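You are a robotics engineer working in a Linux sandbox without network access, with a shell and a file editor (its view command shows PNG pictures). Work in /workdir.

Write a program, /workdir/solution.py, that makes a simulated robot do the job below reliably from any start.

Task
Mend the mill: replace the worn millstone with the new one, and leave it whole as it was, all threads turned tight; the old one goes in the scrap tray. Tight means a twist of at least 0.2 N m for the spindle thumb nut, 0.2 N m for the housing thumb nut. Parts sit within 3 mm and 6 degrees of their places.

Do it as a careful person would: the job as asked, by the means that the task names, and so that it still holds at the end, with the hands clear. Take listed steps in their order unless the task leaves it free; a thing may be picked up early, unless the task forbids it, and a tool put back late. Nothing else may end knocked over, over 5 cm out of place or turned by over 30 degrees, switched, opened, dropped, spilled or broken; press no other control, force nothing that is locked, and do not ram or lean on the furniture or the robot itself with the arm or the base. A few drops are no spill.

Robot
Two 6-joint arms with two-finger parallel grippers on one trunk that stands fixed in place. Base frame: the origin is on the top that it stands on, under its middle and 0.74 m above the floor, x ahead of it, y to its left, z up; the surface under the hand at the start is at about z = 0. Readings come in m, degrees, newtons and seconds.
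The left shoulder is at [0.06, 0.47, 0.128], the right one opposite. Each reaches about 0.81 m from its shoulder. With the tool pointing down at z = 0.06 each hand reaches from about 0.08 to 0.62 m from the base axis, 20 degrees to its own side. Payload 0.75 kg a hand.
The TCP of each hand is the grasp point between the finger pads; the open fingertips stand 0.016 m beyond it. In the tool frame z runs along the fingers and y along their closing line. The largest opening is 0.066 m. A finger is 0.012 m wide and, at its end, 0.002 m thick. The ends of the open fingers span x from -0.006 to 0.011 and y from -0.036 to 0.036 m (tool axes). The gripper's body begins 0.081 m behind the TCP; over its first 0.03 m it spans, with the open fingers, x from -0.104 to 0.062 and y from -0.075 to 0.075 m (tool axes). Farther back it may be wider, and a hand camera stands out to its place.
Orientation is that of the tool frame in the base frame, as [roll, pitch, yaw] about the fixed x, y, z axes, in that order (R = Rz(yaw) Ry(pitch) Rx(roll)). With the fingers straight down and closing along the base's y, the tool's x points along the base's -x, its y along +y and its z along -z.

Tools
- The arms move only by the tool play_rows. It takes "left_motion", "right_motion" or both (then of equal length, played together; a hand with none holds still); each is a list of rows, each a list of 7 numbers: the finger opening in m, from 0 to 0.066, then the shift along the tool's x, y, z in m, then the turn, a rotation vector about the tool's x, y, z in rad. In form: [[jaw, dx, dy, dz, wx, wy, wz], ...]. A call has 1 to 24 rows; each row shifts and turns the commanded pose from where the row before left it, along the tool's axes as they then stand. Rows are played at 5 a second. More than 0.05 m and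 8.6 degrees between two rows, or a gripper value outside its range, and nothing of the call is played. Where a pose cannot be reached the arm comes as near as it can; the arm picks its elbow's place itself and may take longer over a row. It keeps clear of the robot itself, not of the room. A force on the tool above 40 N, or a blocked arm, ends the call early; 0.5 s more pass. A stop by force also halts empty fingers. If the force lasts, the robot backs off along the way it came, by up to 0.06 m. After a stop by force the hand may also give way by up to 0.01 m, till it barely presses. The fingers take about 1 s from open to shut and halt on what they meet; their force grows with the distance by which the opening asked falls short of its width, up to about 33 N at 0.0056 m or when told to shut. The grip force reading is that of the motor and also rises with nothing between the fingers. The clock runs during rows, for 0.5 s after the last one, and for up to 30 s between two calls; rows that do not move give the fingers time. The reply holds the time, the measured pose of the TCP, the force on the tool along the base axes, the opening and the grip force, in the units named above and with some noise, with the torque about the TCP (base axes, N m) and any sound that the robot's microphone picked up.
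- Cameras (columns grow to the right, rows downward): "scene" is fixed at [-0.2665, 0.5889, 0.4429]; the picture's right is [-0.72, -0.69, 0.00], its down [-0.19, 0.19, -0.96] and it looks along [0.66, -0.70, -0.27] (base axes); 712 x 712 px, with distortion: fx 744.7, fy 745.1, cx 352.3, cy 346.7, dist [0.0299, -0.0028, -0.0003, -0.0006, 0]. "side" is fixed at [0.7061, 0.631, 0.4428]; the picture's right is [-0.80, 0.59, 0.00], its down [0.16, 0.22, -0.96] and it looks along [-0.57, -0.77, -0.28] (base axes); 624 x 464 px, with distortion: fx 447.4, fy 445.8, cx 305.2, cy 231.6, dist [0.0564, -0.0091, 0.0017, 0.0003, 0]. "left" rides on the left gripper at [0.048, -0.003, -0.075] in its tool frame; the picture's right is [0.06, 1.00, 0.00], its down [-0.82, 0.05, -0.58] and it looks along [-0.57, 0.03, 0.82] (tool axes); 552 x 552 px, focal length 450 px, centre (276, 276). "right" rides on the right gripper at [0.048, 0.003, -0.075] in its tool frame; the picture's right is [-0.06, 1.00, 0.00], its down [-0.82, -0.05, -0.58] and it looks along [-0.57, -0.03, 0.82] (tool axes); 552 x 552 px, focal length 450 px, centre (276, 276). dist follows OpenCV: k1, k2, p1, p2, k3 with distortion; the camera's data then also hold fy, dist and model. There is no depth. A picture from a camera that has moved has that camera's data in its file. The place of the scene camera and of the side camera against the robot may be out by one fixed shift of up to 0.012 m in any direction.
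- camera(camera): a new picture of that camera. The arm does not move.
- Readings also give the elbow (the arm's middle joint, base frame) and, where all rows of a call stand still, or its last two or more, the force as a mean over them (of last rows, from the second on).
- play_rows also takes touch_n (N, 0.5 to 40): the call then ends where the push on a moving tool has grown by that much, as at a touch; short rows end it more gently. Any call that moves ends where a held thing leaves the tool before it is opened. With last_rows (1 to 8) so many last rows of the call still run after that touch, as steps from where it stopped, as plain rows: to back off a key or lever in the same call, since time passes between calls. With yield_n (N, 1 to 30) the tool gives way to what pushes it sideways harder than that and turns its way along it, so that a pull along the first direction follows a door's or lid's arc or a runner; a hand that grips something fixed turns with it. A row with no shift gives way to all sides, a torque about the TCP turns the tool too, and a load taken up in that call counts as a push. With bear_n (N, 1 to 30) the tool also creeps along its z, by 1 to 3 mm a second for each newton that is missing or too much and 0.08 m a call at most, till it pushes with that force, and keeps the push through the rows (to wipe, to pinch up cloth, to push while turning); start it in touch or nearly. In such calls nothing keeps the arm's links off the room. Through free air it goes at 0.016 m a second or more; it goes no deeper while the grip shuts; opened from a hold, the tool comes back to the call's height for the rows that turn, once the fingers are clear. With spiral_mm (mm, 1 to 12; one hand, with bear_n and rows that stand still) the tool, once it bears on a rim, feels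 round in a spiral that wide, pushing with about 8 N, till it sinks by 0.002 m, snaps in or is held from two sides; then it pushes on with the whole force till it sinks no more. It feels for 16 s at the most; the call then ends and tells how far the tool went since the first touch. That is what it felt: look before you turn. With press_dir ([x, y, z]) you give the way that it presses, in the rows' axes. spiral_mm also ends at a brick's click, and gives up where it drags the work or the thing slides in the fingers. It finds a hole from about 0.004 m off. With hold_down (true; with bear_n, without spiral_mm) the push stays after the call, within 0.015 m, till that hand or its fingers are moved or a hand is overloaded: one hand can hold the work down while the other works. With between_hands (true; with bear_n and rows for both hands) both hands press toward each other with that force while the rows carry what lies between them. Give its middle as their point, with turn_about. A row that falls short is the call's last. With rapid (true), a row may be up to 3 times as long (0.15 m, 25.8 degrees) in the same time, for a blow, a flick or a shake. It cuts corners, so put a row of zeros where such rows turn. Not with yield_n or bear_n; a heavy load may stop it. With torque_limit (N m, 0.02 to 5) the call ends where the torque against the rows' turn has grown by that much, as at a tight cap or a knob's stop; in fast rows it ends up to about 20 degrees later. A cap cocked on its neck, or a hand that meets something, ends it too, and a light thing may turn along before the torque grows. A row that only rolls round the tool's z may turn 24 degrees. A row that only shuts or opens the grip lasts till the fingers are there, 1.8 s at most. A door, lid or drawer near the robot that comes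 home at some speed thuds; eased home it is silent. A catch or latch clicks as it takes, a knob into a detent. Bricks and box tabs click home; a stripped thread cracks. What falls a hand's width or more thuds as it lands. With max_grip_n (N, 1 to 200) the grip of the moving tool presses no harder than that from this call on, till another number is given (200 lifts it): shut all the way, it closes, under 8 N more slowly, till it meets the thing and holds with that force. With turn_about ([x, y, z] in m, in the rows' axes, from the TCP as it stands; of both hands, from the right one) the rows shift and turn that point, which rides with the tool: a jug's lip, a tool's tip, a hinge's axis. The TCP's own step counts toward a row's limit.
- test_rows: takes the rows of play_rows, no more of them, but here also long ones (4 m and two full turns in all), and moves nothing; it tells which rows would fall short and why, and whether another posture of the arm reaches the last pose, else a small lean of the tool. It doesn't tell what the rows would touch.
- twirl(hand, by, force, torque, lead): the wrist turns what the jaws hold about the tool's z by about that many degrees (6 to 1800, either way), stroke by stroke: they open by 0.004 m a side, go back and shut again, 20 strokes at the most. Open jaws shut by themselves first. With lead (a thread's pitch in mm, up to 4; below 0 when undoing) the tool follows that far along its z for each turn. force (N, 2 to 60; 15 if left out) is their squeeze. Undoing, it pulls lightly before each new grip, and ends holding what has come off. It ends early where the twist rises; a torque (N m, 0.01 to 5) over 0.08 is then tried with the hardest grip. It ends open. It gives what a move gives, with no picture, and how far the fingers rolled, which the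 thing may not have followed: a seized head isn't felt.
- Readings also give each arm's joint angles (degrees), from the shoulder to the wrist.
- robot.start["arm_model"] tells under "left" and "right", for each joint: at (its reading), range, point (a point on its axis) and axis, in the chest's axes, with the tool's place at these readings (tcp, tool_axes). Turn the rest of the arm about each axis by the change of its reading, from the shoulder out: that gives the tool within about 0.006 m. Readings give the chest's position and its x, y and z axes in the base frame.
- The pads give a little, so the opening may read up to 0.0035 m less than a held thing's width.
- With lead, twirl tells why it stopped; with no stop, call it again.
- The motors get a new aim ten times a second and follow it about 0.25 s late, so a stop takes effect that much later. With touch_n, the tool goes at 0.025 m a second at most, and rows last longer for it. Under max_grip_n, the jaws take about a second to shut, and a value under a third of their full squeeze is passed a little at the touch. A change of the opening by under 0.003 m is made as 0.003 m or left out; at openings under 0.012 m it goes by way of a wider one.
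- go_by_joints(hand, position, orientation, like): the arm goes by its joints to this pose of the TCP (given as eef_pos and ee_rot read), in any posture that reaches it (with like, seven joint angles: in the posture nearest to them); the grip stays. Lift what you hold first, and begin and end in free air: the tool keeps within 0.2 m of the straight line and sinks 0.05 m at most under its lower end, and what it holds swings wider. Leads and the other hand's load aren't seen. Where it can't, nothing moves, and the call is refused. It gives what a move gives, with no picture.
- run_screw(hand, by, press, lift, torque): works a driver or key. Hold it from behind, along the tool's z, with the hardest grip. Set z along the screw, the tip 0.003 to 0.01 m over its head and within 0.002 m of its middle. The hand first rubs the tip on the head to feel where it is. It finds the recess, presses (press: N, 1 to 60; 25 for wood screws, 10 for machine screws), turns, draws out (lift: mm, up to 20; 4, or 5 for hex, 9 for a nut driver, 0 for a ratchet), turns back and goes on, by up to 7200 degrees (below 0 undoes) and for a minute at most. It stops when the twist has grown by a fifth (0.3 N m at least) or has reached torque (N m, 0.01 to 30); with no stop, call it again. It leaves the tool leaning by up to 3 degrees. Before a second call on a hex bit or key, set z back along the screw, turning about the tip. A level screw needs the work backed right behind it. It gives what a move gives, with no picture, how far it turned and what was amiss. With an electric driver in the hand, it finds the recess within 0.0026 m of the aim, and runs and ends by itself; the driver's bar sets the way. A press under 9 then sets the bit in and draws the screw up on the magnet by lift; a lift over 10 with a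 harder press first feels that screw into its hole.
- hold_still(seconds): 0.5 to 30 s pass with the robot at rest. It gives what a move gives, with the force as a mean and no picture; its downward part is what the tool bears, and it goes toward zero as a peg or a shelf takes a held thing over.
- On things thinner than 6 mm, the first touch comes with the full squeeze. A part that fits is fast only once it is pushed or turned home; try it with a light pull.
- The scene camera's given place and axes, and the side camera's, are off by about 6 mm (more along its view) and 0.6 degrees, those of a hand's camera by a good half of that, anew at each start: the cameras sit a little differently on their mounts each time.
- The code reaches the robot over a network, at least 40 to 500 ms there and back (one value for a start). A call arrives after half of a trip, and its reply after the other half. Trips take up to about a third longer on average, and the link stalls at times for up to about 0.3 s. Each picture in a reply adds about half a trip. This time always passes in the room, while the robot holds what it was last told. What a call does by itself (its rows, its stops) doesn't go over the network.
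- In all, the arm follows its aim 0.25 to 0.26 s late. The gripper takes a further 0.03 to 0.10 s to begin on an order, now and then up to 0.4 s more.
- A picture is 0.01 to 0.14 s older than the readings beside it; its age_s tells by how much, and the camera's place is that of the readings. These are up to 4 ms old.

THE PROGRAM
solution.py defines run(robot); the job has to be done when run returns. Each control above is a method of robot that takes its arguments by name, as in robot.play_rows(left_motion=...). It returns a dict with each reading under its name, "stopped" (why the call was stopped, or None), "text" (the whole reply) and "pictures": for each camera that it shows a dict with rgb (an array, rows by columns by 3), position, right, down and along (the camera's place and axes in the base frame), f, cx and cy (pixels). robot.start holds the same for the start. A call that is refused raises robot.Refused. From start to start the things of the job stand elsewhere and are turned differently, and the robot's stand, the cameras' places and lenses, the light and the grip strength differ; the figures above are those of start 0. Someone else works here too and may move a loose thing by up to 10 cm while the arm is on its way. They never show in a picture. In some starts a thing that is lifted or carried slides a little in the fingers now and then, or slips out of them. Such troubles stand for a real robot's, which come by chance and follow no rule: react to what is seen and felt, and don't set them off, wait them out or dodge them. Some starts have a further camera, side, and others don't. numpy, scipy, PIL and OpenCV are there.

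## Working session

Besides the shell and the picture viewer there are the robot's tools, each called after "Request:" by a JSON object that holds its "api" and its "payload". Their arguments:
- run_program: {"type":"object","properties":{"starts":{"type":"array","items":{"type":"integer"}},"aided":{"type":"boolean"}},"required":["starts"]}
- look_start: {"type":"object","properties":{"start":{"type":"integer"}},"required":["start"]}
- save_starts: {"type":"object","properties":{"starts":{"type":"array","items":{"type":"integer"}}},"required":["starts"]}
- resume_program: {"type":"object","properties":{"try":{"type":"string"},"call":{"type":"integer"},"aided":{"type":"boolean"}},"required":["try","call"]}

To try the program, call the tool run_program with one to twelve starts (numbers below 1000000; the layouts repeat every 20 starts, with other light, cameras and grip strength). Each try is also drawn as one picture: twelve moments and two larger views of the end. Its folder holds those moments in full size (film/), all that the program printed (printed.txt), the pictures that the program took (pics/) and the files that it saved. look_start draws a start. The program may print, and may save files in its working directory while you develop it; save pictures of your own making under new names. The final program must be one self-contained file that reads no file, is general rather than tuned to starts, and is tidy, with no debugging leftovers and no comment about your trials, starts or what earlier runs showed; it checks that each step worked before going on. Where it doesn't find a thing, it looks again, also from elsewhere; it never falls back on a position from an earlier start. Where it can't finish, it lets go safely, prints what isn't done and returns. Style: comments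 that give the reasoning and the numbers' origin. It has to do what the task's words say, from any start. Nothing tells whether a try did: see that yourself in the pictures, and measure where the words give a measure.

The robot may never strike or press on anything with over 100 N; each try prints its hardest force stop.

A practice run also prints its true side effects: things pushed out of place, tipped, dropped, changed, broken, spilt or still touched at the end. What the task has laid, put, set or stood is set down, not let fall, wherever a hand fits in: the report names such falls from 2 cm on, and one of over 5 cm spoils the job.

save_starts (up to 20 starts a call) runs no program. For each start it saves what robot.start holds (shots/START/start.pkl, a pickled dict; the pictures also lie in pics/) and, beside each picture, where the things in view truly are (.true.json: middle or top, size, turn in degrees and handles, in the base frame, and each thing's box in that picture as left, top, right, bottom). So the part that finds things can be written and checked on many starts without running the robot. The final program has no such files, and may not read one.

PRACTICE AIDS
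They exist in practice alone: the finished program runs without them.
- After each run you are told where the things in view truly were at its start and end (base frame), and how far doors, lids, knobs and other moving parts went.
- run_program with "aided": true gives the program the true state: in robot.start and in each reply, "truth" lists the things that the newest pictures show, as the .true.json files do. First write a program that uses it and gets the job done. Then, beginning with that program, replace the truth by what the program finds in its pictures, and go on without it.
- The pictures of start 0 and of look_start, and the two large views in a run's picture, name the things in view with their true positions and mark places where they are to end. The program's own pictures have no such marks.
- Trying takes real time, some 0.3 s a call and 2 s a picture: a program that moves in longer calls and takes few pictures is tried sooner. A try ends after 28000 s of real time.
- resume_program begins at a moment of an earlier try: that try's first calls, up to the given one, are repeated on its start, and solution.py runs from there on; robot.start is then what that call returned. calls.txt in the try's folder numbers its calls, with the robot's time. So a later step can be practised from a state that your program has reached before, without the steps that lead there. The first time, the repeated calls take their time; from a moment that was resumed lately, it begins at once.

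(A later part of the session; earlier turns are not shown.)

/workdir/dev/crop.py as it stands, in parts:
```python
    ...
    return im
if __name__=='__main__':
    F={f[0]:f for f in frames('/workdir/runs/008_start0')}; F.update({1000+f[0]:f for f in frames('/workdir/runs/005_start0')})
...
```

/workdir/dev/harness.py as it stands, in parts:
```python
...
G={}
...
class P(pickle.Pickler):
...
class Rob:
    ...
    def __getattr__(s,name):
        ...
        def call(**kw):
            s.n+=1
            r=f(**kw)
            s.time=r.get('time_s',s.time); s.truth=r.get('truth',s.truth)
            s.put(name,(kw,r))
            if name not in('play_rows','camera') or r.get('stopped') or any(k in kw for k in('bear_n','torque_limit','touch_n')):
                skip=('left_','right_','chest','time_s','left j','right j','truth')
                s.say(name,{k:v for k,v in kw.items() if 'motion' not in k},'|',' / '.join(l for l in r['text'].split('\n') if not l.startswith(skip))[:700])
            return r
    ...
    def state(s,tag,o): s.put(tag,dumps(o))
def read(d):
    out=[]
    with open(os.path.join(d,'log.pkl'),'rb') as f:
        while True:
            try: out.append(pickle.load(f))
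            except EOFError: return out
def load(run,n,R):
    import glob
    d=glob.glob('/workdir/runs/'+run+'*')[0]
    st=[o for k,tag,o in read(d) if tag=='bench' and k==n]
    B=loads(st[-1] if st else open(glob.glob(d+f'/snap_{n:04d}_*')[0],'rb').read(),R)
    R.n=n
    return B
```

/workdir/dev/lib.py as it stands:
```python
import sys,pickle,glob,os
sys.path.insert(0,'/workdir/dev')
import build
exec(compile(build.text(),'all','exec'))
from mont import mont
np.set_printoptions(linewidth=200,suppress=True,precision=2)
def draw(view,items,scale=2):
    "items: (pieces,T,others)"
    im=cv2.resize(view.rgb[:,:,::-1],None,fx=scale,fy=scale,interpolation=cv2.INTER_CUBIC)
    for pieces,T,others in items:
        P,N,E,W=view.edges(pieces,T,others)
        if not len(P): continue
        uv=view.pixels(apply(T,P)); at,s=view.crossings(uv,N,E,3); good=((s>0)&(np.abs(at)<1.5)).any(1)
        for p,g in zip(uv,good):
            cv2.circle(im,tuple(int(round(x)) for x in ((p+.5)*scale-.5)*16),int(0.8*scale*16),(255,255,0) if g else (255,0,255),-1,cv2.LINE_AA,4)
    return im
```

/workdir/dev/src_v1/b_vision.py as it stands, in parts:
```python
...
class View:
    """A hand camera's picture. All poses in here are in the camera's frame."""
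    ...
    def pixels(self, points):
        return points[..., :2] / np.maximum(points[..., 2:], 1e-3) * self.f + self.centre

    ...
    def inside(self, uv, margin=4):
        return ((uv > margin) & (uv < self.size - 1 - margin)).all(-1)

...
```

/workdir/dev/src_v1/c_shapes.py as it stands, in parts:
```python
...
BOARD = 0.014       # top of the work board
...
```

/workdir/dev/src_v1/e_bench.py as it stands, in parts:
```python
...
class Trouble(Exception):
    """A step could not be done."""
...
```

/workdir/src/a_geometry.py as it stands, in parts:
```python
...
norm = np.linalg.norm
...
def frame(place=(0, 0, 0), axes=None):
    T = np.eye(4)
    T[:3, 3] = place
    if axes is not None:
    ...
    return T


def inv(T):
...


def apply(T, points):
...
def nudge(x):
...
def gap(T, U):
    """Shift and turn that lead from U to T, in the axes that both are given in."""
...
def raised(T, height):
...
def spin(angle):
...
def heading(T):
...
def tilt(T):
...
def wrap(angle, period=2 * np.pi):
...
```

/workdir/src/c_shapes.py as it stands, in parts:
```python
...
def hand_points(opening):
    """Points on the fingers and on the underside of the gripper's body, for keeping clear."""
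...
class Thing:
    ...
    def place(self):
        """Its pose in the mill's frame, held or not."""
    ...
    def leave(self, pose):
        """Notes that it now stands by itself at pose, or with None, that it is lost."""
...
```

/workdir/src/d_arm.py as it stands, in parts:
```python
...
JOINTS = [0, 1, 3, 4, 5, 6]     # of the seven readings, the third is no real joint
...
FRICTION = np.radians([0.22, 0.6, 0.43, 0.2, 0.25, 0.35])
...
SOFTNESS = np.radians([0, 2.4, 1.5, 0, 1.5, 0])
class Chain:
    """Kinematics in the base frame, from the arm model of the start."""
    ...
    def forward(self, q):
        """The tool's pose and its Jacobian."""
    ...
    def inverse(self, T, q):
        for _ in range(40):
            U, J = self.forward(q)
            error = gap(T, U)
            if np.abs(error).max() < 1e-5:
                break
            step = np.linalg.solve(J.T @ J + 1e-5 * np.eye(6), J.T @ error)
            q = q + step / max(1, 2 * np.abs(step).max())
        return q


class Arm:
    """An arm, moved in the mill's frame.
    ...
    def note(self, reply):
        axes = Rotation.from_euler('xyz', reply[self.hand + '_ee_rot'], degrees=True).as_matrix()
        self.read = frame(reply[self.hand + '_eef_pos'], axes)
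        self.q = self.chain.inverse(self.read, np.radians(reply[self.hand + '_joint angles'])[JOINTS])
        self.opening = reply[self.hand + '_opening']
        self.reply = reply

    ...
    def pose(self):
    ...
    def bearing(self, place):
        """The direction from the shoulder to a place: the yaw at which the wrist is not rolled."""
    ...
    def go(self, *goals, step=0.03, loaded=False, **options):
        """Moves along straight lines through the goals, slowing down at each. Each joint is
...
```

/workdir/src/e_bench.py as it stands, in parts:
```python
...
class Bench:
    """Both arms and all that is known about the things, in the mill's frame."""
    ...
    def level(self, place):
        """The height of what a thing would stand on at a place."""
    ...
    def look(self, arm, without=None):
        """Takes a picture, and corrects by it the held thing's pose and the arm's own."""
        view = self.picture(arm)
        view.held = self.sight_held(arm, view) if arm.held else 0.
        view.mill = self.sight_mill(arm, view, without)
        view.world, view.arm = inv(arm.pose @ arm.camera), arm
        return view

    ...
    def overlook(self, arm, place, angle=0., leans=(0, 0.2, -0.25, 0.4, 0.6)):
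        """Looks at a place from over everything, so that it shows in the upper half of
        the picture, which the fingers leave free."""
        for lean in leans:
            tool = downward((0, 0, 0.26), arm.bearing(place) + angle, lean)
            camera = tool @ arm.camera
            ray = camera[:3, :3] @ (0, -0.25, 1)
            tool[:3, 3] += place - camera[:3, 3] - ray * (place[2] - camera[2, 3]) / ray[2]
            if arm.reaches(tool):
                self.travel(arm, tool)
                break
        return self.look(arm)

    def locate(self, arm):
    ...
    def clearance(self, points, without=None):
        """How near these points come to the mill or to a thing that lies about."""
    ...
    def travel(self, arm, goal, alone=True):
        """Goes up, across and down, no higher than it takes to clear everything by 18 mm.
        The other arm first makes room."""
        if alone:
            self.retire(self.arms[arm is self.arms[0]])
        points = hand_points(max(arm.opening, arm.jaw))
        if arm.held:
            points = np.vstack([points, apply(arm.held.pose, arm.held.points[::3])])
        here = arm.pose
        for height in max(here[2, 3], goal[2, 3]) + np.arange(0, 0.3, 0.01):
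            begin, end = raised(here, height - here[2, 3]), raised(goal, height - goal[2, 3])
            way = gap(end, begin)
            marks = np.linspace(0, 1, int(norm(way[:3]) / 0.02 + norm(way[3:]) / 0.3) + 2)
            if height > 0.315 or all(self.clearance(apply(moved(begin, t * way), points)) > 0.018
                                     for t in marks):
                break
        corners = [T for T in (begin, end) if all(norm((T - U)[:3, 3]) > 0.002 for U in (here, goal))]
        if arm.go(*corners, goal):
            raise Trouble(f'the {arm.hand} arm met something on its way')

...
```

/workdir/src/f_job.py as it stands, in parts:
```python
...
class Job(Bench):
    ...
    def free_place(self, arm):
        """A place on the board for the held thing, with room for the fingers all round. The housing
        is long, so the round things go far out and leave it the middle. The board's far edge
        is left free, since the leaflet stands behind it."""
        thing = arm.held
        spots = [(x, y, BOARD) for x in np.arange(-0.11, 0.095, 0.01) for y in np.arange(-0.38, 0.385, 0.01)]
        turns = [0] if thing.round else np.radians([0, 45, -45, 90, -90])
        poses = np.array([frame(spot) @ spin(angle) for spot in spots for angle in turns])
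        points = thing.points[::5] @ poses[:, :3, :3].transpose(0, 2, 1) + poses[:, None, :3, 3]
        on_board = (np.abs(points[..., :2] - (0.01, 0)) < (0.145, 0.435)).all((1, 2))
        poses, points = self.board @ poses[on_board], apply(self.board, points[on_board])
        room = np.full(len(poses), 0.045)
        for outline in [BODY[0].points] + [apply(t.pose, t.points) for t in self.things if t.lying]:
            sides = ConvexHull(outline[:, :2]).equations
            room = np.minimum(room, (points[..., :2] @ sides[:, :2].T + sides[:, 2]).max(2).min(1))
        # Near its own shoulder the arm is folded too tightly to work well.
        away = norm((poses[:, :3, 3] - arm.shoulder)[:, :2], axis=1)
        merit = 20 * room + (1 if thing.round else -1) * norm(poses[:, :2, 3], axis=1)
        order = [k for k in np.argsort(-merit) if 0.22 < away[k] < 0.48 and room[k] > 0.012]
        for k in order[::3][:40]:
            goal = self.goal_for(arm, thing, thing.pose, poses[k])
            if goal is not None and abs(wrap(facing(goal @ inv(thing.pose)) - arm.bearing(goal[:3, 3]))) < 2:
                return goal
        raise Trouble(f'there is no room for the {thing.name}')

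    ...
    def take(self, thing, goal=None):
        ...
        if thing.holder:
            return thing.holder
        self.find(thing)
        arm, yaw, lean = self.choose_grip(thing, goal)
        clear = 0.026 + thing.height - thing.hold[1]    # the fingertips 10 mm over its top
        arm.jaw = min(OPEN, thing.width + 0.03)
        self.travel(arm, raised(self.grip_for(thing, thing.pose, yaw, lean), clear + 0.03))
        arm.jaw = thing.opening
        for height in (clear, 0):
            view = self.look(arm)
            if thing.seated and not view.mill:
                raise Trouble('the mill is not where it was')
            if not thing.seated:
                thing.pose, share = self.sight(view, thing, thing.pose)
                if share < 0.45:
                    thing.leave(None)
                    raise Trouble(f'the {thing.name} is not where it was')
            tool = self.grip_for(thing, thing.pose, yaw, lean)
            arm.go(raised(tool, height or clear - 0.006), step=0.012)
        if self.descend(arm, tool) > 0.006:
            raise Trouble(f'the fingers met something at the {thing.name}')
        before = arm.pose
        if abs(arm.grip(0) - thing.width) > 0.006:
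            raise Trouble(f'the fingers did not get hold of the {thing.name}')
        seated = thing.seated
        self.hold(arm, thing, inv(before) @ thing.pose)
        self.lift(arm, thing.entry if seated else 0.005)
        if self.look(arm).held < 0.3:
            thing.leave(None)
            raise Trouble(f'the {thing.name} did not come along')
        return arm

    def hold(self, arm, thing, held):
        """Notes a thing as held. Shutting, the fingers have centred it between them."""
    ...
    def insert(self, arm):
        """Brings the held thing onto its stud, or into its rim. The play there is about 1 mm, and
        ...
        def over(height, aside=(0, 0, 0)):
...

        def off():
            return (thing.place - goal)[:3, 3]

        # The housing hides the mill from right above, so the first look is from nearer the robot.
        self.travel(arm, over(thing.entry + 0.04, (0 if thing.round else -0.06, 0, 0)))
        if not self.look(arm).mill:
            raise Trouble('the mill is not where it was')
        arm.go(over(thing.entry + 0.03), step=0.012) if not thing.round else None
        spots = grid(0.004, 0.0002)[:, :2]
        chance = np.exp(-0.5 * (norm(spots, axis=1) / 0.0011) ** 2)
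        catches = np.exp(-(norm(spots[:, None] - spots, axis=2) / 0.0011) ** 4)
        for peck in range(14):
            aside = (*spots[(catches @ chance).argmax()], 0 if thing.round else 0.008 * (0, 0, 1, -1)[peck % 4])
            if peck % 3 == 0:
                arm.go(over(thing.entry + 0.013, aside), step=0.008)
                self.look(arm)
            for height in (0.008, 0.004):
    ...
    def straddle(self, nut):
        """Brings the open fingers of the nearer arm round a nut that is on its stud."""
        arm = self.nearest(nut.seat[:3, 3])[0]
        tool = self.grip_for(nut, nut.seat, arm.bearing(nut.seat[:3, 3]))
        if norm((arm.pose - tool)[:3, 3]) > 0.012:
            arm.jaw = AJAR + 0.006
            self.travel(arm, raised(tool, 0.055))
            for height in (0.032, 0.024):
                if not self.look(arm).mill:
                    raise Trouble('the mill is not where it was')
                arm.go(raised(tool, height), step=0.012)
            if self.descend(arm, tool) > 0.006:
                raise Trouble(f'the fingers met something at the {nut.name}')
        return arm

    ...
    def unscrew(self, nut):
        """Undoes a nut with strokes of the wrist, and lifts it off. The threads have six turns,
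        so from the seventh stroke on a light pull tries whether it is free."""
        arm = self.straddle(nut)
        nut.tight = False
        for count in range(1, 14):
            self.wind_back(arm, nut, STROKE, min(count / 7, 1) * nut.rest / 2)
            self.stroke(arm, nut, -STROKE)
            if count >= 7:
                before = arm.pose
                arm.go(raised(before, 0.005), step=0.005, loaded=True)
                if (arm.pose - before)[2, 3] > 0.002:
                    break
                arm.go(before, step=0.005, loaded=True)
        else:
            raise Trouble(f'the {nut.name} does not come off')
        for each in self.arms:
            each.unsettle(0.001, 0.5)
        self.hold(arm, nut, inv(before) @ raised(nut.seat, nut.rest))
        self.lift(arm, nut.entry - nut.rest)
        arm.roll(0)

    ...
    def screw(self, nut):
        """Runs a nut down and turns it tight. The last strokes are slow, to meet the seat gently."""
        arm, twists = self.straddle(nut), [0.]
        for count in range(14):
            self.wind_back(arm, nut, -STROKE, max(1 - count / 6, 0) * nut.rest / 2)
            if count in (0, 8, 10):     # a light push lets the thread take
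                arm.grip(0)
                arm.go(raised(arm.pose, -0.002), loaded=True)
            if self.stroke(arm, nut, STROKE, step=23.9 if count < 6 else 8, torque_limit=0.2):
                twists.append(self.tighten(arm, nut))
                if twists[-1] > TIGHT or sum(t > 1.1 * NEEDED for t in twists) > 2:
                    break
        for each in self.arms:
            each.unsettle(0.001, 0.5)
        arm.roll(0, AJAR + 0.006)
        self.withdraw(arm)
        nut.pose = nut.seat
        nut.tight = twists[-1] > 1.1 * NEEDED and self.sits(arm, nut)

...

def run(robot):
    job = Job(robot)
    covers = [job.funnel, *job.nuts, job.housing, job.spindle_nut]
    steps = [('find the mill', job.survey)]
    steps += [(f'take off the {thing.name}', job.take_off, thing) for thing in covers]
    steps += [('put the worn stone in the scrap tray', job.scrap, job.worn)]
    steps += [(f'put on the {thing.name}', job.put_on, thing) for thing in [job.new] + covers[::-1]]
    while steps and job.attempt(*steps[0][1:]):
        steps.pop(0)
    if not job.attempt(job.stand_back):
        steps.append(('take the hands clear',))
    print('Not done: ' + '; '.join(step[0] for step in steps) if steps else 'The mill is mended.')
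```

```bash
cd /workdir; python3 - <<'E'
p='/workdir/src/f_job.py'; s=open(p).read()
s=s.replace("""        if self.look(arm).held < 0.3:
            thing.leave(None)
            raise Trouble(f'the {thing.name} did not come along')
""","""        self.look(arm)
""")
s=s.replace("""                if self.look(arm).held < 0.3:
                    thing.leave(None)
                    raise Trouble(f'the {thing.name} is no longer in the fingers')
""","""                self.look(arm)
""")
s=s.replace("for height in (clear, 0):","for height in (clear, clear - 0.005):").replace("raised(tool, height or clear - 0.006)","raised(tool, height)")
s=s.replace("""        arm.go(over(thing.entry + 0.03), step=0.012) if not thing.round else None
""","""        if not thing.round:
            arm.go(over(thing.entry + 0.03), step=0.012)
""")
s=s[:s.index("def run(robot):")].rstrip('\n')+'''

    def steps(self):
        covers = [self.funnel, *self.nuts, self.housing, self.spindle_nut]
        return ([('find the mill', self.survey)]
                + [(f'take off the {thing.name}', self.take_off, thing) for thing in covers]
                + [('put the worn stone in the scrap tray', self.scrap, self.worn)]
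                + [(f'put on the {thing.name}', self.put_on, thing) for thing in [self.new] + covers[::-1]])


def run(robot):
    job = Job(robot)
    steps = job.steps()
    while steps and job.attempt(*steps[0][1:]):
        steps.pop(0)
    if not job.attempt(job.stand_back):
        steps.append(('take the hands clear',))
    print('Not done: ' + '; '.join(step[0] for step in steps) if steps else 'The mill is mended.')
'''
open(p,'w').write(s)
p='/workdir/src/e_bench.py'; s=open(p).read()
s=s.replace("""        view = self.picture(arm)
        view.held = self.sight_held(arm, view) if arm.held else 0.
""","""        view, thing = self.picture(arm), arm.held
        # The funnel's wall is too thin for the opening alone to tell whether it is still held.
        if thing and self.sight_held(arm, view) < 0.25 and arm.opening < 0.001:
            thing.leave(None)
            raise Trouble(f'the {thing.name} is not in the fingers')
""")
open(p,'w').write(s)
E
cat > dev/xd.py <<'E'
import sys,traceback
sys.path.insert(0,'/workdir/dev')
import harness
RB=[None]; STEP=[0]; RESUME=None
def say(*a): RB[0].say(*a)
_print=print
def print(*a): _print(*a); say('PRINT',*a)
def err(T,U):
    d=gap(T,U); return np.r_[d[:3]*1e3,np.degrees(d[3:])]
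def tr(key): return [(t['centre'],t['yaw'],t['tilt']) for t in RB[0].truth or [] if key and key in t['name']] or ''
TN={'funnel':'funnel','left housing nut':'housing thumb','right housing nut':'housing thumb','housing':'stone housing','spindle nut':'spindle','worn stone':'worn','new stone':'new','scrap tray':'tray'}
def hook(cls,name,after):
    f=getattr(cls,name)
    def g(self,*a,**k):
        before=self.pose if cls is Arm else None
        r=f(self,*a,**k); after(self,before,r,*a,**k); return r
    setattr(cls,name,g)
def _go(a,before,r,*G,**k):
    extra=''
    if a.held is not None and a.held.seat is not None:
        d=err(a.pose@a.held.pose,a.held.seat)
        if np.abs(d[:2]).max()<12: extra=f'vs seat {np.round(d[:3],1)}'
    say('go',a.hand[0],np.round(G[-1][:3,3]*1e3),'err',np.round(err(a.pose,G[-1]),1),'F',a.reply[a.hand+'_contact_force'],a.opening,'T' if k.get('touch_n') else 'L' if k.get('loaded') else '',extra,r[:60])
def _roll(a,before,r,to,*_,**k):
    p=a.pose; say('roll',a.hand[0],to,'->',round(a.rolled,1),np.round(p[:3,3]*1e3,1),'F',a.reply[a.hand+'_contact_force'],'M',a.reply[a.hand+'_moment'][2],a.opening,a.reply[a.hand+'_finger_force'],r[:60])
def _grip(a,before,r,o): say('grip',a.hand[0],o,r,a.reply[a.hand+'_finger_force'],np.round(err(a.pose,before),1))
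hook(Arm,'go',_go); hook(Arm,'roll',_roll); hook(Arm,'grip',_grip); hook(Arm,'torque',lambda a,b,r: say('torque',round(r,3)))
FITS=[]
_fit=View.fit
def fit(v,*a,**k):
    r=_fit(v,*a,**k); FITS.append(r); return r
View.fit=fit
hook(Bench,'sight_held',lambda B,_,r,*a: setattr(B,'_held',r))
_look=Bench.look
def look(B,a,*args,**k):
    p=a.pose; g=a.held.pose if a.held else None; t=a.held; FITS.clear()
    try: v=_look(B,a,*args,**k)
    finally: B.step=STEP[0]; RB[0].state('bench',B)
    say('look',a.hand[0],v.mill,round(FITS[-1][2],2),FITS[-1][3],np.round(err(a.pose,p),1),*((t.name,round(B._held,2),np.round(err(t.pose,g),1),'at',np.round(t.place[:3,3]*1e3,1),'tilt',np.round(np.degrees(t.place[:2,2]),1),tr(TN[t.name])) if t and t.pose is not None else ()))
    return v
Bench.look=look
QUIET=[0]
def _sight(B,_,r,view,thing,*a,**k):
    if not QUIET[0]: say('sight',thing.name,np.round(r[0][:3,3]*1e3,1),round(np.degrees(heading(r[0])),1),round(r[1],2),tr(TN[thing.name]))
hook(Bench,'sight',_sight)
_search=Bench.search
def search(B,view,t):
    QUIET[0]=1; _search(B,view,t); QUIET[0]=0
    say('search',t.name,None if t.pose is None else np.round(np.r_[t.pose[:3,3]*1e3,np.degrees(heading(t.pose)),np.degrees(tilt(t.pose))],1),tr(TN[t.name]))
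Bench.search=search
hook(Bench,'search_mill',lambda B,_,r,a,v: (say('search_mill',r is not None,a.camera_fits,np.round(inv(a.stand)[:3,3]*1e3,1),np.round([f[2] for f in FITS[-6:]],2)),RB[0].state('bench',B)))
hook(Job,'sits',lambda B,_,r,a,t: say('sits',t.name,r,round(FITS[-1][2],2),np.round(err(a.pose@a.camera@FITS[-1][0],t.seat),1),tr(TN[t.name])))
hook(Job,'tighten',lambda B,_,r,a,t: say('TIGHTEN',t.name,round(r,3)))
hook(Job,'choose_grip',lambda B,_,r,t,g: say('choose',t.name,r[0].hand,round(np.degrees(r[1])),r[2]))
_attempt=Job.attempt
def attempt(B,step,*things):
    names=[s[1:] for s in Job_steps(B)]; STEP[0]=names.index((step,*things)) if (step,*things) in names else 99
    say('STEP',STEP[0],step.__name__,[t.name for t in things]); return _attempt(B,step,*things)
Job.attempt=attempt; Job_steps=Job.steps
def glob_one(run):
    import glob; return glob.glob('/workdir/runs/'+run+'*')[0]
def restore(run,n,R):
    O=harness.load(run,n,R); B=Job.__new__(Job)
    class Fake: start=harness.read(glob_one('005_start0'))[0][2]
    Job.__init__(B,Fake); B.robot=R
    for k,v in O.__dict__.items():
        if isinstance(v,(np.ndarray,float,int,set)): setattr(B,k,v)
    m={id(o):t for o,t in zip(O.things,B.things)}
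    for a,o in zip(B.arms,O.arms):
        a.__dict__.update(o.__dict__); a.held=m.get(id(o.held))
    for o in O.things:
        t=m[id(o)]; t.pose,t.seated=o.pose,o.seated; t.holder=B.arms[O.arms.index(o.holder)] if o.holder else None
        for k in('taken','tight','last'):
            if hasattr(o,k): setattr(t,k,getattr(o,k))
    return B
_run=run
def run(robot):
    R=RB[0]=harness.Rob(robot,globals())
    try:
        if RESUME:
            B=restore(*RESUME[:2],R); Job.steps=lambda s: Job_steps(s)[B.step:B.step+RESUME[2]]; Job.__init__=lambda s,r: s.__dict__.update(B.__dict__)
        _run(R)
    except Exception: traceback.print_exc(); say(traceback.format_exc())
E
sed -i "s/or any(k in kw for k in('bear_n','torque_limit','touch_n')):/or any(w in r.get('text','').lower() for w in('sound','hear','thud','crack','click')):/" dev/harness.py
cat > dev/mock.py <<'E'
"Ideal kinematics, crude contacts and all-knowing eyes: catches bugs in planning and flow. usage: mock.py starts"
from lib import *
import json,time
FRICTION[:]=0; SOFTNESS[:]=0
class World:
    Refused=RuntimeError
    def __init__(s,n,seed=None):
        s.start=pickle.load(open(f'/workdir/shots/{n}/start.pkl','rb')); th={}
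        for f in glob.glob(f'/workdir/shots/{n}/pics/*.true.json'):
            d=json.load(open(f))
            for t in (d if isinstance(d,list) else d.get('things',[])): th[t['name']]=t
        tray=[v for k,v in th.items() if 'tray' in k][0]['centre']; s.M=frame((0.315,tray[1]+0.23,0))
        s.T=Bench(s); T=s.T; T.board=np.eye(4); T.new.leave(inv(s.M)@frame((*th['new millstone']['centre'][:2],BOARD))); T.tray.leave(frame((0.07,-0.23,BOARD)))
        for a in T.arms: a.base=inv(s.M); a.cmd=a.read; a.thing=None
        s.turns={t.name:6. for t in T.things if t.rest}; s.calls=0; s.t=0; s.worst=1; s.rng=np.random.default_rng(seed); s.slip=0
    def camera(s,camera): s.calls+=1
    def play_rows(s,torque_limit=None,touch_n=None,**k):
        (key,rows),=k.items(); a=s.T.arms[key[0]=='r']; s.calls+=1; s.t+=0.7+0.2*len(rows); stopped=None; M=0; assert len(rows)<=24
        for r in rows:
            assert norm(r[1:4])<=0.05 and (norm(r[4:])<=0.15 or (norm(r[1:6])==0 and abs(r[6])<=0.4189)),r
            a.cmd=a.cmd@nudge(np.array(r[1:])); q=a.chain.inverse(a.cmd,a.q); a.q=q
            assert np.abs(gap(a.chain.forward(q)[0],a.cmd)).max()<1e-3 and (q>a.chain.limits[:,0]).all() and (q<a.chain.limits[:,1]).all(),('reach',np.degrees(q))
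            t=a.thing; P=a.pose
            if t and r[0]>t.width:
                t.leave(P@t.pose); a.thing=None
                if t.seat is not None and norm((t.pose-t.seat)[:3,3])<0.01 : t.seated=True; t.pose=t.seat
                t=None
            if not t:
                a.opening=r[0]
                for u in s.T.things[:-1]:
                    if u.holder is None and r[0]<u.width and abs(norm((P-u.pose)[:2,3])-u.hold[0])<0.004 and abs(P[2,3]-u.pose[2,3]-u.hold[1])<0.009:
                        z=raised(u.pose,u.rest*(1-s.turns[u.name]/6)) if u.rest and u.seated else u.pose
                        a.thing=t=u; a.opening=u.width-0.001; u.pose=inv(P)@z; u.holder=a; u.seated=False
            if t:
                p=(P@t.pose)[:3,3]; on=norm(p[:2]-t.seat[:2,3])<0.003; low=t.seat[2,3]+t.rest if on else s.T.level(p); dz=max(0,low-p[2])
                if t.rest and on and (s.turns[t.name]>0 or p[2]<low+0.001):
                    s.turns[t.name]=max(0,s.turns[t.name]+r[6]/2/np.pi); M=max(0,s.turns[t.name]-6)*20
                    if s.turns[t.name]>0: dz=t.seat[2,3]+t.rest*(1-s.turns[t.name]/6)-p[2]; dz=0 if abs(r[6])>0.01 else dz
                    if abs(r[6])>0.01: t.pose=inv(P)@raised(t.seat,t.rest*(1-s.turns[t.name]/6)); dz=0
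                    if torque_limit and M>torque_limit: stopped='torque'; s.turns[t.name]=6
                a.q=a.chain.inverse(raised(a.cmd,dz),q)
            pts=apply(a.pose,hand_points(a.opening)); c=min(s.T.clearance(pts,t),pts[:,2].min()-BOARD)
            if t and not on and p[2]>low+0.03: c=min(c,s.T.clearance(apply(t.place,t.points)))
            if c<0.0005 and c<s.worst: s.worst=c; print('   close',round(c*1e3,1),a.hand,a.pose[:3,3],t and t.name)
            if t and not on and p[2]>low+0.03 and s.rng.random()<s.slip:
                x=p[:2]+s.rng.normal(0,0.03,2); U=frame((*x,s.T.level(x)))@spin(s.rng.uniform(-3,3))
                if s.T.clearance(apply(raised(U,0.002),t.points))>0.001: t.leave(U); a.thing=None; a.opening=0; stopped='the held thing left the tool'
            if stopped: break
        F=a.chain.forward(a.q)[0]; h=a.hand; j=np.zeros(7); j[JOINTS]=np.degrees(a.q)
        if stopped: a.cmd=F
        return {h+'_eef_pos':F[:3,3],h+'_ee_rot':Rotation.from_matrix(F[:3,:3]).as_euler('xyz',degrees=True),h+'_joint angles':j,h+'_opening':a.opening,h+'_moment':np.array([0,0,M]),'stopped':stopped}
def true(B,t): return B.robot.T.things[B.things.index(t)]
class V:
    f=450;centre=np.array([276,276]);size=np.array([552,552]);pixels=View.pixels;inside=View.inside
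def picture(B,a): B.robot.camera(a.hand); return V()
def search_mill(B,a,v):
    m=inv(B.robot.M)@inv(a.stand); a.base=inv(B.robot.M); return m
def sight(B,v,t,g,reach=0): u=true(B,t); return (u.pose.copy(),0.9) if norm((u.place-g)[:3,3])<0.012 else (g,0)
def search(B,v,t):
    u=true(B,t)
    if v.inside(v.pixels(apply(v.world@u.pose,u.points))).all(): t.leave(u.pose.copy())
def sight_held(B,a,v): a.held.pose=true(B,a.held).pose; return 0.9
Bench.picture=picture; Bench.search_mill=search_mill; Bench.sight_mill=lambda *a:True; Bench.sight=sight; Bench.search=search; Bench.sight_held=sight_held; Job.sits=lambda B,a,t: true(B,t).seated
_fp=Job.free_place; _cg=Job.choose_grip; LOG=[]
def fp(B,a): g=_fp(B,a); LOG.append(f'{a.held.name[:9]}@{g[0,3]:.2f},{g[1,3]:.2f}'+('' if a.held.round else f'/{np.degrees(heading(g)):.0f}')); return g
def cg(B,t,g):
    r=_cg(B,t,g); off=np.degrees(wrap(r[1]-(r[0].bearing(t.pose[:3,3]) if t.round else heading(t.pose))))
    if r[2] or abs(off)>1: LOG.append(f'[{t.name} {r[0].hand[0]} {off:.0f} {r[2]}]')
    return r
Job.free_place=fp; Job.choose_grip=cg
if __name__=='__main__':
  for x in sys.argv[1:]:
    n=int(x); W=World(n%20,n); t0=time.time(); LOG.clear(); W.slip=0.01*(n>=20)
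    run(W); print(n,W.calls,round(W.t),round(time.time()-t0),[t.name for t in W.T.things if not t.seated],{k:round(v,2) for k,v in W.turns.items()},*LOG)
E
cd dev; timeout 550 python3 mock.py 0 2
```

```text
   close -0.5 left [-0.04 -0.03  0.24] None
   close -3.2 left [-0.04 -0.03  0.23] None
   close -6.0 left [-0.04 -0.03  0.23] None
   close -8.7 left [-0.04 -0.03  0.23] None
   close -11.5 left [-0.04 -0.03  0.23] None
   close -13.4 left [-0.04 -0.03  0.22] None
   close -13.4 left [-0.04 -0.03  0.22] None
Trouble: the fingers lost the right housing nut.
The mill is mended.
0 424 844 25 ['worn stone', 'scrap tray'] {'left housing nut': 6.02, 'right housing nut': 6.02, 'spindle nut': 6.02} funnel@0.09,0.38 left hous@-0.03,0.38 right hou@0.09,-0.38 housing@0.02,0.19/-90 spindle n@-0.05,0.31 [worn stone r 0 0.3]
   close -0.5 right [ 0.03 -0.04  0.24] None
   close -3.2 right [ 0.03 -0.04  0.23] None
   close -6.0 right [ 0.03 -0.04  0.23] None
   close -8.7 right [ 0.03 -0.04  0.23] None
   close -11.5 right [ 0.03 -0.04  0.23] None
   close -13.4 right [ 0.03 -0.04  0.22] None
   close -19.0 left [-0.05  0.4   0.01] None
   close -45.6 left [-0.05  0.4  -0.02] None
   close -72.2 left [-0.05  0.4  -0.04] None
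   close -98.8 left [-0.05  0.4  -0.07] None
   close -114.7 left [-0.05  0.4  -0.08] None
   close -122.2 left [-0.05  0.4  -0.09] None
   close -125.4 left [-0.05  0.4  -0.1 ] None
   close -146.3 left [-0.08  0.41 -0.12] None
   close -167.3 left [-0.11  0.41 -0.14] None
   close -188.3 left [-0.13  0.42 -0.16] None
Trouble: the fingers did not get hold of the left housing nut.
The mill is mended.
2 414 833 24 ['worn stone', 'scrap tray'] {'left housing nut': 6.02, 'right housing nut': 6.02, 'spindle nut': 6.02} [funnel r -25 0] funnel@-0.04,-0.38 left hous@0.09,0.38 right hou@0.09,-0.38 housing@-0.09,-0.21/0 spindle n@-0.11,-0.06 [new stone l 0 0.15] [spindle nut r 100 0]
```

```bash
cd /workdir; python3 - <<'E'
p='/workdir/src/f_job.py'; s=open(p).read()
s=s.replace("np.arange(-0.11, 0.095, 0.01) for y in np.arange(-0.38, 0.385, 0.01)]","np.arange(-0.11, 0.135, 0.01) for y in np.arange(-0.39, 0.395, 0.01)]")
s=s.replace("""is long, so the round things go far out and leave it the middle. The board's far edge
        is left free, since the leaflet stands behind it.\"\"\"""","""is long, so the round things go far out and leave it the middle.\"\"\"""")
open(p,'w').write(s)
p='/workdir/dev/mock.py'; s=open(p).read()
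s=s.replace("c=min(s.T.clearance(pts,t),","c=min(s.T.clearance(pts,t or (s.T.funnel if abs(norm((a.pose-s.T.funnel.place)[:2,3])-0.0485)<0.004 else None)),")
s=s.replace("Job.free_place=fp;","""_st=Job.stroke
def st(B,a,n,*x,**k):
    try: return _st(B,a,n,*x,**k)
    except Trouble: print(a.pose,true(B,n).place,B.robot.turns); raise
Job.stroke=st
Job.free_place=fp;""")
open(p,'w').write(s)
E
cd dev; timeout 550 python3 mock.py 0 2
```

```text
   close 0.0 left [-0.03  0.39  0.03] None
   close -4.7 right [-0.   -0.08  0.12] None
   close -4.7 right [-0.   -0.08  0.12] None
[[ 0.7   0.72  0.   -0.  ]
 [ 0.72 -0.7   0.   -0.08]
 [ 0.   -0.   -1.    0.12]
 [ 0.    0.    0.    1.  ]] [[ 1.    0.    0.    0.  ]
 [ 0.    1.    0.   -0.08]
 [ 0.    0.    1.    0.1 ]
 [ 0.    0.    0.    1.  ]] {'left housing nut': 0, 'right housing nut': 6.0, 'spindle nut': 6.0}
Trouble: the fingers lost the right housing nut.
   close -4.7 right [-0.   -0.08  0.12] None
The mill is mended.
0 424 845 26 ['worn stone', 'scrap tray'] {'left housing nut': 6.02, 'right housing nut': 6.02, 'spindle nut': 6.02} funnel@0.10,0.38 left hous@-0.03,0.39 right hou@0.13,-0.39 housing@-0.01,0.19/-90 spindle n@-0.05,0.32 [worn stone r 0 0.3]
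   close 0.0 left [0.13 0.39 0.03] None
   close -2.2 right [ 0.07 -0.35  0.03] None
   close -19.0 left [-0.01  0.41  0.01] None
   close -45.6 left [-0.01  0.41 -0.02] None
   close -72.2 left [-0.01  0.41 -0.04] None
   close -98.8 left [-0.01  0.41 -0.07] None
   close -114.7 left [-0.01  0.41 -0.08] None
   close -122.2 left [-0.01  0.41 -0.09] None
   close -125.4 left [-0.01  0.41 -0.1 ] None
   close -146.9 left [-0.04  0.42 -0.12] None
   close -168.5 left [-0.07  0.42 -0.14] None
   close -190.1 left [-0.09  0.43 -0.16] None
Trouble: the fingers did not get hold of the left housing nut.
The mill is mended.
2 410 823 25 ['worn stone', 'scrap tray'] {'left housing nut': 6.02, 'right housing nut': 6.02, 'spindle nut': 6.02} [funnel r -25 0] funnel@-0.04,-0.38 left hous@0.13,0.39 right hou@0.13,-0.39 housing@-0.09,-0.21/0 spindle n@0.07,-0.35 [new stone l 0 0.15]
```

```bash
cd /workdir/dev; cat > /tmp/dbg.py <<'E'
import sys; sys.path.insert(0,'/workdir/dev')
import mock; from mock import *
g=Arm.go
def go(a,*G,**k):
    r=g(a,*G,**k); t=a.held; print(a.hand,G[-1][:3,3]*1e3,a.pose[:3,3]*1e3,k,t and t.pose[:3,3]*1e3,a.opening); return r
Arm.go=go
W=World(0,0); J=Job(W)
for s in J.steps()[:4]: print(s[0]); J.attempt(*s[1:])
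E
python3 /tmp/dbg.py | cut -c1-200 | head -70
```

```text
find the mill
left [240. 200. 330.] [239.99 200.02 329.99] {} None 0.066
left [-72.29 110.75 260.  ] [-72.29 110.75 260.  ] {} None 0.066
left [-66.28 279.15 260.  ] [-66.28 279.14 260.  ] {} None 0.066
left [-25. 375. 260.] [-25. 375. 260.] {} None 0.066
right [ 240. -200.  330.] [ 240. -200.  330.] {} None 0.066
right [ -59.83 -117.18  260.  ] [ -59.83 -117.18  260.  ] {} None 0.066
right [ -53.51 -294.66  260.  ] [ -53.51 -294.66  260.  ] {} None 0.066
take off the funnel
right [ -25. -505.  260.] [ -25. -505.  260.] {} None 0.066
left [-41.04 -25.84 277.  ] [-41.04 -25.84 277.  ] {} None 0.034
left [-41.04 -25.84 247.  ] [-41.04 -25.84 247.  ] {'step': 0.012} None 0.02
left [-41.04 -25.84 242.  ] [-41.04 -25.84 242.  ] {'step': 0.012} None 0.02
left [-41.04 -25.84 220.  ] [-41.04 -25.85 220.  ] {'step': 0.003, 'loaded': True, 'touch_n': 12} None 0.02
left [-41.04 -25.85 227.  ] [-41.04 -25.85 227.  ] {'step': 0.004, 'loaded': True} [ 0.  48.5 71. ] 0.003
left [-41.04 -25.85 240.  ] [-41.04 -25.85 240.  ] {'step': 0.004, 'loaded': True} [ 0.  48.5 71. ] 0.003
left [ 96.58 331.62 130.  ] [ 96.58 331.62 130.  ] {} [ 0.  48.5 71. ] 0.003
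left [ 96.58 331.62 113.  ] [ 96.58 331.62 113.  ] {'step': 0.012} [ 0.  48.5 71. ] 0.003
left [ 96.58 331.62  82.  ] [ 96.58 331.62  85.  ] {'step': 0.003, 'loaded': True, 'touch_n': 12} [ 0.  48.5 71. ] 0.003
left [ 96.58 331.62 127.  ] [ 96.58 331.62 127.  ] {'step': 0.012} None 0.02
take off the left housing nut
left [  0.  76. 182.] [  0.  76. 182.] {} None 0.041999999999999996
left [  0.  76. 159.] [ -0.  76. 159.] {'step': 0.012} None 0.041999999999999996
left [  0.  76. 151.] [ -0.  76. 151.] {'step': 0.012} None 0.041999999999999996
left [  0.  76. 127.] [  0.  76. 127.] {'step': 0.003, 'loaded': True, 'touch_n': 12} None 0.041999999999999996
left [  0.  76. 130.] [  0.12  75.91 130.  ] {'step': 0.01} None 0.036
left [  0.12  75.91 135.  ] [  0.16  75.84 135.  ] {'step': 0.005, 'loaded': True} None 0.0253
left [  0.16  75.84 142.  ] [  0.19  75.78 142.  ] {'step': 0.004, 'loaded': True} [-0.16  0.01 19.  ] 0.0253
left [  0.16  75.84 151.  ] [  0.19  75.78 151.  ] {'step': 0.004, 'loaded': True} [-0.16  0.01 19.  ] 0.0253
left [-30.13 390.01  78.  ] [-30.24 390.11  78.18] {} [-0.16  0.01 19.  ] 0.0253
left [-30.13 389.93  61.  ] [-30.2  389.98  61.09] {'step': 0.012} [-0.16  0.09 19.  ] 0.0253
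left [-30.13 389.93  30.  ] [-30.17 389.96  33.  ] {'step': 0.003, 'loaded': True, 'touch_n': 12} [-0.16  0.09 19.  ] 0.0253
   close 0.0 left [-0.03  0.39  0.03] None
left [-30.17 389.96  75.04] [-30.2  389.99  75.09] {'step': 0.012} None 0.042300000000000004
take off the right housing nut
right [  0. -76. 182.] [ -0. -76. 182.] {} None 0.041999999999999996
right [  0. -76. 159.] [ -9.94 -93.88 149.12] {'step': 0.012} None 0.041999999999999996
right [  0. -76. 151.] [ -5.3  -85.53 145.77] {'step': 0.012} None 0.041999999999999996
right [  0. -76. 127.] [ -2.74 -80.93 124.31] {'step': 0.003, 'loaded': True, 'touch_n': 12} None 0.041999999999999996
right [  0.   -76.   127.43] [ -2.66 -80.73 124.74] {'step': 0.01} None 0.036
   close -4.7 right [-0.   -0.08  0.12] None
   close -4.7 right [-0.   -0.08  0.12] None
[[ 0.7   0.72  0.   -0.  ]
 [ 0.72 -0.7   0.   -0.08]
 [ 0.   -0.   -1.    0.12]
 [ 0.    0.    0.    1.  ]] [[ 1.    0.    0.    0.  ]
 [ 0.    1.    0.   -0.08]
 [ 0.    0.    1.    0.1 ]
 [ 0.    0.    0.    1.  ]] {'left housing nut': 0, 'right housing nut': 6.0, 'spindle nut': 6.0}
Trouble: the fingers lost the right housing nut.
left [-30.2  389.99 120.09] [-30.22 390.   120.11] {'step': 0.012} None 0.0543
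   close -4.7 right [-0.   -0.08  0.12] None
right [ -2.66 -80.73 169.74] [ -3.99 -83.19 168.38] {'step': 0.012} None 0.012
right [ -25. -505.  220.] [ -25.77 -506.36  219.76] {} None 0.012
left [-72.29 110.75 260.  ] [-72.29 110.75 260.  ] {} None 0.0543
left [-66.28 279.15 260.  ] [-66.28 279.15 260.  ] {} None 0.0543
left [-25. 375. 260.] [-25.   375.   260.01] {} None 0.0543
right [ -59.83 -117.18  260.  ] [ -60.2  -117.84  259.69] {} None 0.012
right [ -53.51 -294.66  260.  ] [ -53.7  -294.99  259.89] {} None 0.012
right [  0. -76. 182.] [ -0.1  -76.18 181.91] {} None 0.041999999999999996
right [  0. -76. 159.] [ -0.05 -76.09 158.96] {'step': 0.012} None 0.041999999999999996
right [  0. -76. 151.] [ -0.03 -76.05 150.98] {'step': 0.012} None 0.041999999999999996
right [  0. -76. 127.] [ -0.01 -76.02 126.99] {'step': 0.003, 'loaded': True, 'touch_n': 12} None 0.041999999999999996
right [  0. -76. 130.] [  0.07 -75.82 129.99] {'step': 0.01} None 0.036
right [  0.07 -75.82 134.99] [  0.15 -75.77 134.98] {'step': 0.005, 'loaded': True} None 0.0253
right [  0.15 -75.77 141.98] [  0.22 -75.71 141.98] {'step': 0.004, 'loaded': True} [-0.2   0.01 18.99] 0.0253
right [  0.15 -75.77 150.98] [  0.22 -75.72 150.98] {'step': 0.004, 'loaded': True} [-0.2   0.01 18.99] 0.0253
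right [ 129.84 -390.06   77.99] [ 129.76 -390.24   78.19] {} [-0.2   0.01 18.99] 0.0253
right [ 129.86 -390.13   60.99] [ 129.82 -390.23   61.09] {'step': 0.012} [-0.2   0.09 18.99] 0.0253
right [ 129.86 -390.13   29.99] [ 129.84 -390.18   32.99] {'step': 0.003, 'loaded': True, 'touch_n': 12} [-0.2   0.09 18.99] 0.0253
```

```bash
cd /workdir; python3 - <<'E'
p='/workdir/src/f_job.py'; s=open(p).read()
s=s.replace("min(count / 7, 1) * nut.rest / 2","min(count / 8, 0.9) * nut.rest").replace("max(1 - count / 6, 0) * nut.rest / 2","max(0.8 - count / 7, 0) * nut.rest")
open(p,'w').write(s)
p='/workdir/src/e_bench.py'; s=open(p).read()
s=s.replace("""        for height in max(here[2, 3], goal[2, 3]) + np.arange(0, 0.3, 0.01):
            begin, end = raised(here, height - here[2, 3]), raised(goal, height - goal[2, 3])
""","""        for height in min(here[2, 3], goal[2, 3]) + np.arange(0, 0.3, 0.01):
            begin, end = (raised(T, max(height - T[2, 3], 0)) for T in (here, goal))
""")
s=s.replace("""        corners = [T for T in (begin, end) if all(norm((T - U)[:3, 3]) > 0.002 for U in (here, goal))]
""","""        corners = [T for T, U in ((begin, here), (end, goal)) if T[2, 3] > U[2, 3] + 0.002]
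""")
open(p,'w').write(s)
p='/workdir/src/d_arm.py'; s=open(p).read()
s=s.replace("""            q = q + step / max(1, 2 * np.abs(step).max())
""","""            q = q + step / max(1, 2 * np.abs(step).max())
            q[2] = max(q[2], 0.25)      # the elbow must not pass through its stretch
""")
open(p,'w').write(s)
E
cd dev; python3 - <<'E'
from lib import *
S=pickle.load(open('/workdir/shots/0/start.pkl','rb')); c=Chain(S,'left'); print(np.degrees(c.limits))
for e in range(0,40,5):
    q=np.radians([0,60,e,0,90,0]); T=c.forward(q)[0]; print(e,norm(apply(T,(0,0,-0.2))-c.points[1]))
print(c.points)
E
(timeout 560 python3 mock.py 0 1 9 14 17 12 20 21 31 > /tmp/m1.txt 2>&1 & timeout 560 python3 mock.py 2 3 4 5 7 16 22 23 25 > /tmp/m2.txt 2>&1; wait); cat /tmp/m1.txt /tmp/m2.txt | cut -c1-400
```

```text
[[-175.  175.]
 [-104.   70.]
 [   2.  178.]
 [-175.  175.]
 [-105.  126.]
 [-175.  175.]]
0 0.6028940959286007
5 0.6049145877595998
10 0.605783702963319
15 0.6054997866447036
20 0.6040633794126897
25 0.6014772163544555
30 0.5977462218460662
35 0.5928775002101139
[[0.06 0.47 0.08]
 [0.06 0.47 0.13]
 [0.11 0.41 0.42]
 [0.23 0.28 0.52]
 [0.28 0.21 0.57]
 [0.28 0.21 0.47]]
   close 0.0 left [-0.03  0.39  0.03] None
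   close 0.0 right [ 0.13 -0.39  0.03] None
   close -1.7 left [-0.05  0.32  0.03] None
The mill is mended.
0 400 776 26 ['worn stone', 'scrap tray'] {'left housing nut': 6.02, 'right housing nut': 6.02, 'spindle nut': 6.02} funnel@0.10,0.38 left hous@-0.03,0.39 right hou@0.13,-0.39 housing@-0.01,0.19/-90 spindle n@-0.05,0.32 [worn stone r 0 0.3]
   close 0.0 left [-0.03  0.39  0.03] None
   close 0.0 right [ 0.13 -0.39  0.03] None
   close -1.7 left [-0.05  0.32  0.03] None
The mill is mended.
1 400 776 25 ['worn stone', 'scrap tray'] {'left housing nut': 6.02, 'right housing nut': 6.02, 'spindle nut': 6.02} funnel@0.10,0.38 left hous@-0.03,0.39 right hou@0.13,-0.39 housing@-0.01,0.19/-90 spindle n@-0.05,0.32 [worn stone r 0 0.3]
   close 0.0 left [-0.03  0.39  0.03] None
   close 0.0 right [ 0.13 -0.39  0.03] None
   close -1.7 left [-0.05  0.32  0.03] None
The mill is mended.
9 388 761 25 ['worn stone', 'scrap tray'] {'left housing nut': 6.02, 'right housing nut': 6.02, 'spindle nut': 6.02} funnel@0.10,0.38 left hous@-0.03,0.39 right hou@0.13,-0.39 housing@0.05,0.19/45 spindle n@-0.05,0.32 [worn stone r 0 0.3] [new stone l -50 0]
   close 0.0 left [-0.03  0.39  0.03] None
   close 0.0 right [ 0.13 -0.39  0.03] None
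   close -1.7 left [-0.05  0.32  0.03] None
The mill is mended.
14 388 759 25 ['worn stone', 'scrap tray'] {'left housing nut': 6.02, 'right housing nut': 6.02, 'spindle nut': 6.02} funnel@0.10,0.38 left hous@-0.03,0.39 right hou@0.13,-0.39 housing@0.08,0.18/45 spindle n@-0.05,0.32 [worn stone r 0 0.3]
   close 0.0 left [-0.03  0.39  0.03] None
   close 0.0 right [ 0.13 -0.39  0.03] None
   close -1.7 left [-0.05  0.32  0.03] None
The mill is mended.
17 388 760 24 ['worn stone', 'scrap tray'] {'left housing nut': 6.02, 'right housing nut': 6.02, 'spindle nut': 6.02} funnel@0.10,0.38 left hous@-0.03,0.39 right hou@0.13,-0.39 housing@0.05,0.19/45 spindle n@-0.05,0.32 [worn stone r 0 0.3]
   close 0.0 left [-0.03  0.39  0.03] None
   close 0.0 right [ 0.13 -0.39  0.03] None
   close -1.7 left [-0.05  0.32  0.03] None
The mill is mended.
12 400 776 24 ['worn stone', 'scrap tray'] {'left housing nut': 6.02, 'right housing nut': 6.02, 'spindle nut': 6.02} funnel@0.10,0.38 left hous@-0.03,0.39 right hou@0.13,-0.39 housing@-0.01,0.19/-90 spindle n@-0.05,0.32 [worn stone r 0 0.3]
Trouble: the funnel slipped out of the fingers.
   close 0.0 left [-0.03  0.39  0.03] None
   close 0.0 right [ 0.13 -0.39  0.03] None
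   close -1.7 left [-0.05  0.32  0.03] None
The mill is mended.
20 407 788 26 ['worn stone', 'scrap tray'] {'left housing nut': 6.02, 'right housing nut': 6.02, 'spindle nut': 6.02} funnel@0.10,0.38 left hous@-0.03,0.39 right hou@0.13,-0.39 housing@-0.01,0.19/-90 spindle n@-0.05,0.32 [worn stone r 0 0.3]
Trouble: the funnel slipped out of the fingers.
   close 0.0 left [-0.03  0.39  0.03] None
   close 0.0 right [ 0.13 -0.39  0.03] None
   close -1.7 left [0.01 0.33 0.03] None
Trouble: the worn stone slipped out of the fingers.
Trouble: the new stone slipped out of the fingers.
   close -2.1 left [-0.18  0.17  0.03] None
   close -4.8 left [-0.18  0.17  0.03] None
   close -7.4 left [-0.18  0.17  0.02] None
   close -8.9 left [-0.18  0.17  0.02] None
   close -9.7 left [-0.18  0.17  0.02] None
   close -10.0 left [-0.18  0.17  0.02] None
The mill is mended.
21 460 869 27 ['worn stone', 'scrap tray'] {'left housing nut': 6.02, 'right housing nut': 6.02, 'spindle nut': 6.02} funnel@0.10,0.38 left hous@-0.03,0.39 right hou@0.13,-0.39 housing@0.05,0.19/-90 spindle n@0.01,0.33 [worn stone r 0 0.3] [worn stone r 0 0.15]
   close 0.0 left [-0.03  0.39  0.03] None
   close 0.0 right [ 0.13 -0.39  0.03] None
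   close -1.7 left [-0.05  0.32  0.03] None
Trouble: the funnel slipped out of the fingers.
The mill is mended.
31 413 797 27 ['worn stone', 'scrap tray'] {'left housing nut': 6.02, 'right housing nut': 6.02, 'spindle nut': 6.02} funnel@0.10,0.38 left hous@-0.03,0.39 right hou@0.13,-0.39 housing@0.05,0.19/45 spindle n@-0.05,0.32 [worn stone r 0 0.3]
   close 0.0 left [0.13 0.39 0.03] None
   close -1.7 right [ 0.07 -0.35  0.03] None
The mill is mended.
2 389 759 25 ['worn stone', 'scrap tray'] {'left housing nut': 6.02, 'right housing nut': 6.02, 'spindle nut': 6.02} [funnel r -25 0] funnel@-0.04,-0.38 left hous@0.13,0.39 right hou@0.13,-0.39 housing@-0.09,-0.21/0 spindle n@0.07,-0.35 [new stone l 0 0.15]
   close 0.0 left [0.13 0.39 0.03] None
   close -1.7 right [ 0.07 -0.35  0.03] None
The mill is mended.
3 387 756 26 ['worn stone', 'scrap tray'] {'left housing nut': 6.02, 'right housing nut': 6.02, 'spindle nut': 6.02} [funnel r -25 0] funnel@-0.04,-0.38 left hous@0.13,0.39 right hou@0.13,-0.39 housing@-0.09,-0.21/0 spindle n@0.07,-0.35 [new stone l 0 0.15]
   close 0.0 left [0.13 0.39 0.03] None
   close 0.0 right [ 0.13 -0.39  0.03] None
   close -1.7 right [ 0.07 -0.35  0.03] None
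The mill is mended.
4 388 759 24 ['worn stone', 'scrap tray'] {'left housing nut': 6.02, 'right housing nut': 6.02, 'spindle nut': 6.02} [funnel r -25 0] funnel@-0.04,-0.38 left hous@0.13,0.39 right hou@0.13,-0.39 housing@-0.09,-0.21/0 spindle n@0.07,-0.35 [new stone l 0 0.15]
   close 0.0 left [0.13 0.39 0.03] None
   close -1.7 right [ 0.07 -0.35  0.03] None
The mill is mended.
5 392 764 25 ['worn stone', 'scrap tray'] {'left housing nut': 6.02, 'right housing nut': 6.02, 'spindle nut': 6.02} [funnel r -25 0] funnel@-0.04,-0.38 left hous@0.13,0.39 right hou@0.13,-0.39 housing@-0.09,-0.21/0 spindle n@0.07,-0.35 [new stone l 0 0.15]
   close 0.0 left [0.13 0.39 0.03] None
   close -1.7 right [ 0.07 -0.35  0.03] None
The mill is mended.
7 389 759 24 ['worn stone', 'scrap tray'] {'left housing nut': 6.02, 'right housing nut': 6.02, 'spindle nut': 6.02} [funnel r -25 0] funnel@-0.04,-0.38 left hous@0.13,0.39 right hou@0.13,-0.39 housing@-0.09,-0.21/0 spindle n@0.07,-0.35 [new stone l 0 0.15]
   close 0.0 left [0.13 0.39 0.03] None
   close -1.7 right [ 0.07 -0.35  0.03] None
The mill is mended.
16 388 759 24 ['worn stone', 'scrap tray'] {'left housing nut': 6.02, 'right housing nut': 6.02, 'spindle nut': 6.02} [funnel r -25 0] funnel@-0.04,-0.38 left hous@0.13,0.39 right hou@0.13,-0.39 housing@-0.09,-0.21/0 spindle n@0.07,-0.35 [new stone l 0 0.15]
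   close 0.0 left [0.13 0.39 0.03] None
   close -1.7 right [ 0.07 -0.35  0.03] None
The mill is mended.
22 389 759 24 ['worn stone', 'scrap tray'] {'left housing nut': 6.02, 'right housing nut': 6.02, 'spindle nut': 6.02} [funnel r -25 0] funnel@-0.04,-0.38 left hous@0.13,0.39 right hou@0.13,-0.39 housing@-0.09,-0.21/0 spindle n@0.07,-0.35 [new stone l 0 0.15]
   close 0.0 left [0.13 0.39 0.03] None
   close -1.7 right [ 0.07 -0.35  0.03] None
The mill is mended.
23 387 756 24 ['worn stone', 'scrap tray'] {'left housing nut': 6.02, 'right housing nut': 6.02, 'spindle nut': 6.02} [funnel r -25 0] funnel@-0.04,-0.38 left hous@0.13,0.39 right hou@0.13,-0.39 housing@-0.09,-0.21/0 spindle n@0.07,-0.35 [new stone l 0 0.15]
   close 0.0 left [0.13 0.39 0.03] None
Trouble: the housing slipped out of the fingers.
   close -1.7 right [ 0.07 -0.35  0.03] None
Trouble: the housing slipped out of the fingers.
The mill is mended.
25 425 817 26 ['worn stone', 'scrap tray'] {'left housing nut': 6.02, 'right housing nut': 6.02, 'spindle nut': 6.02} [funnel r -25 0] funnel@-0.04,-0.38 left hous@0.13,0.39 right hou@0.13,-0.39 housing@-0.09,-0.21/0 spindle n@0.07,-0.35 [new stone l 0 0.15]
```

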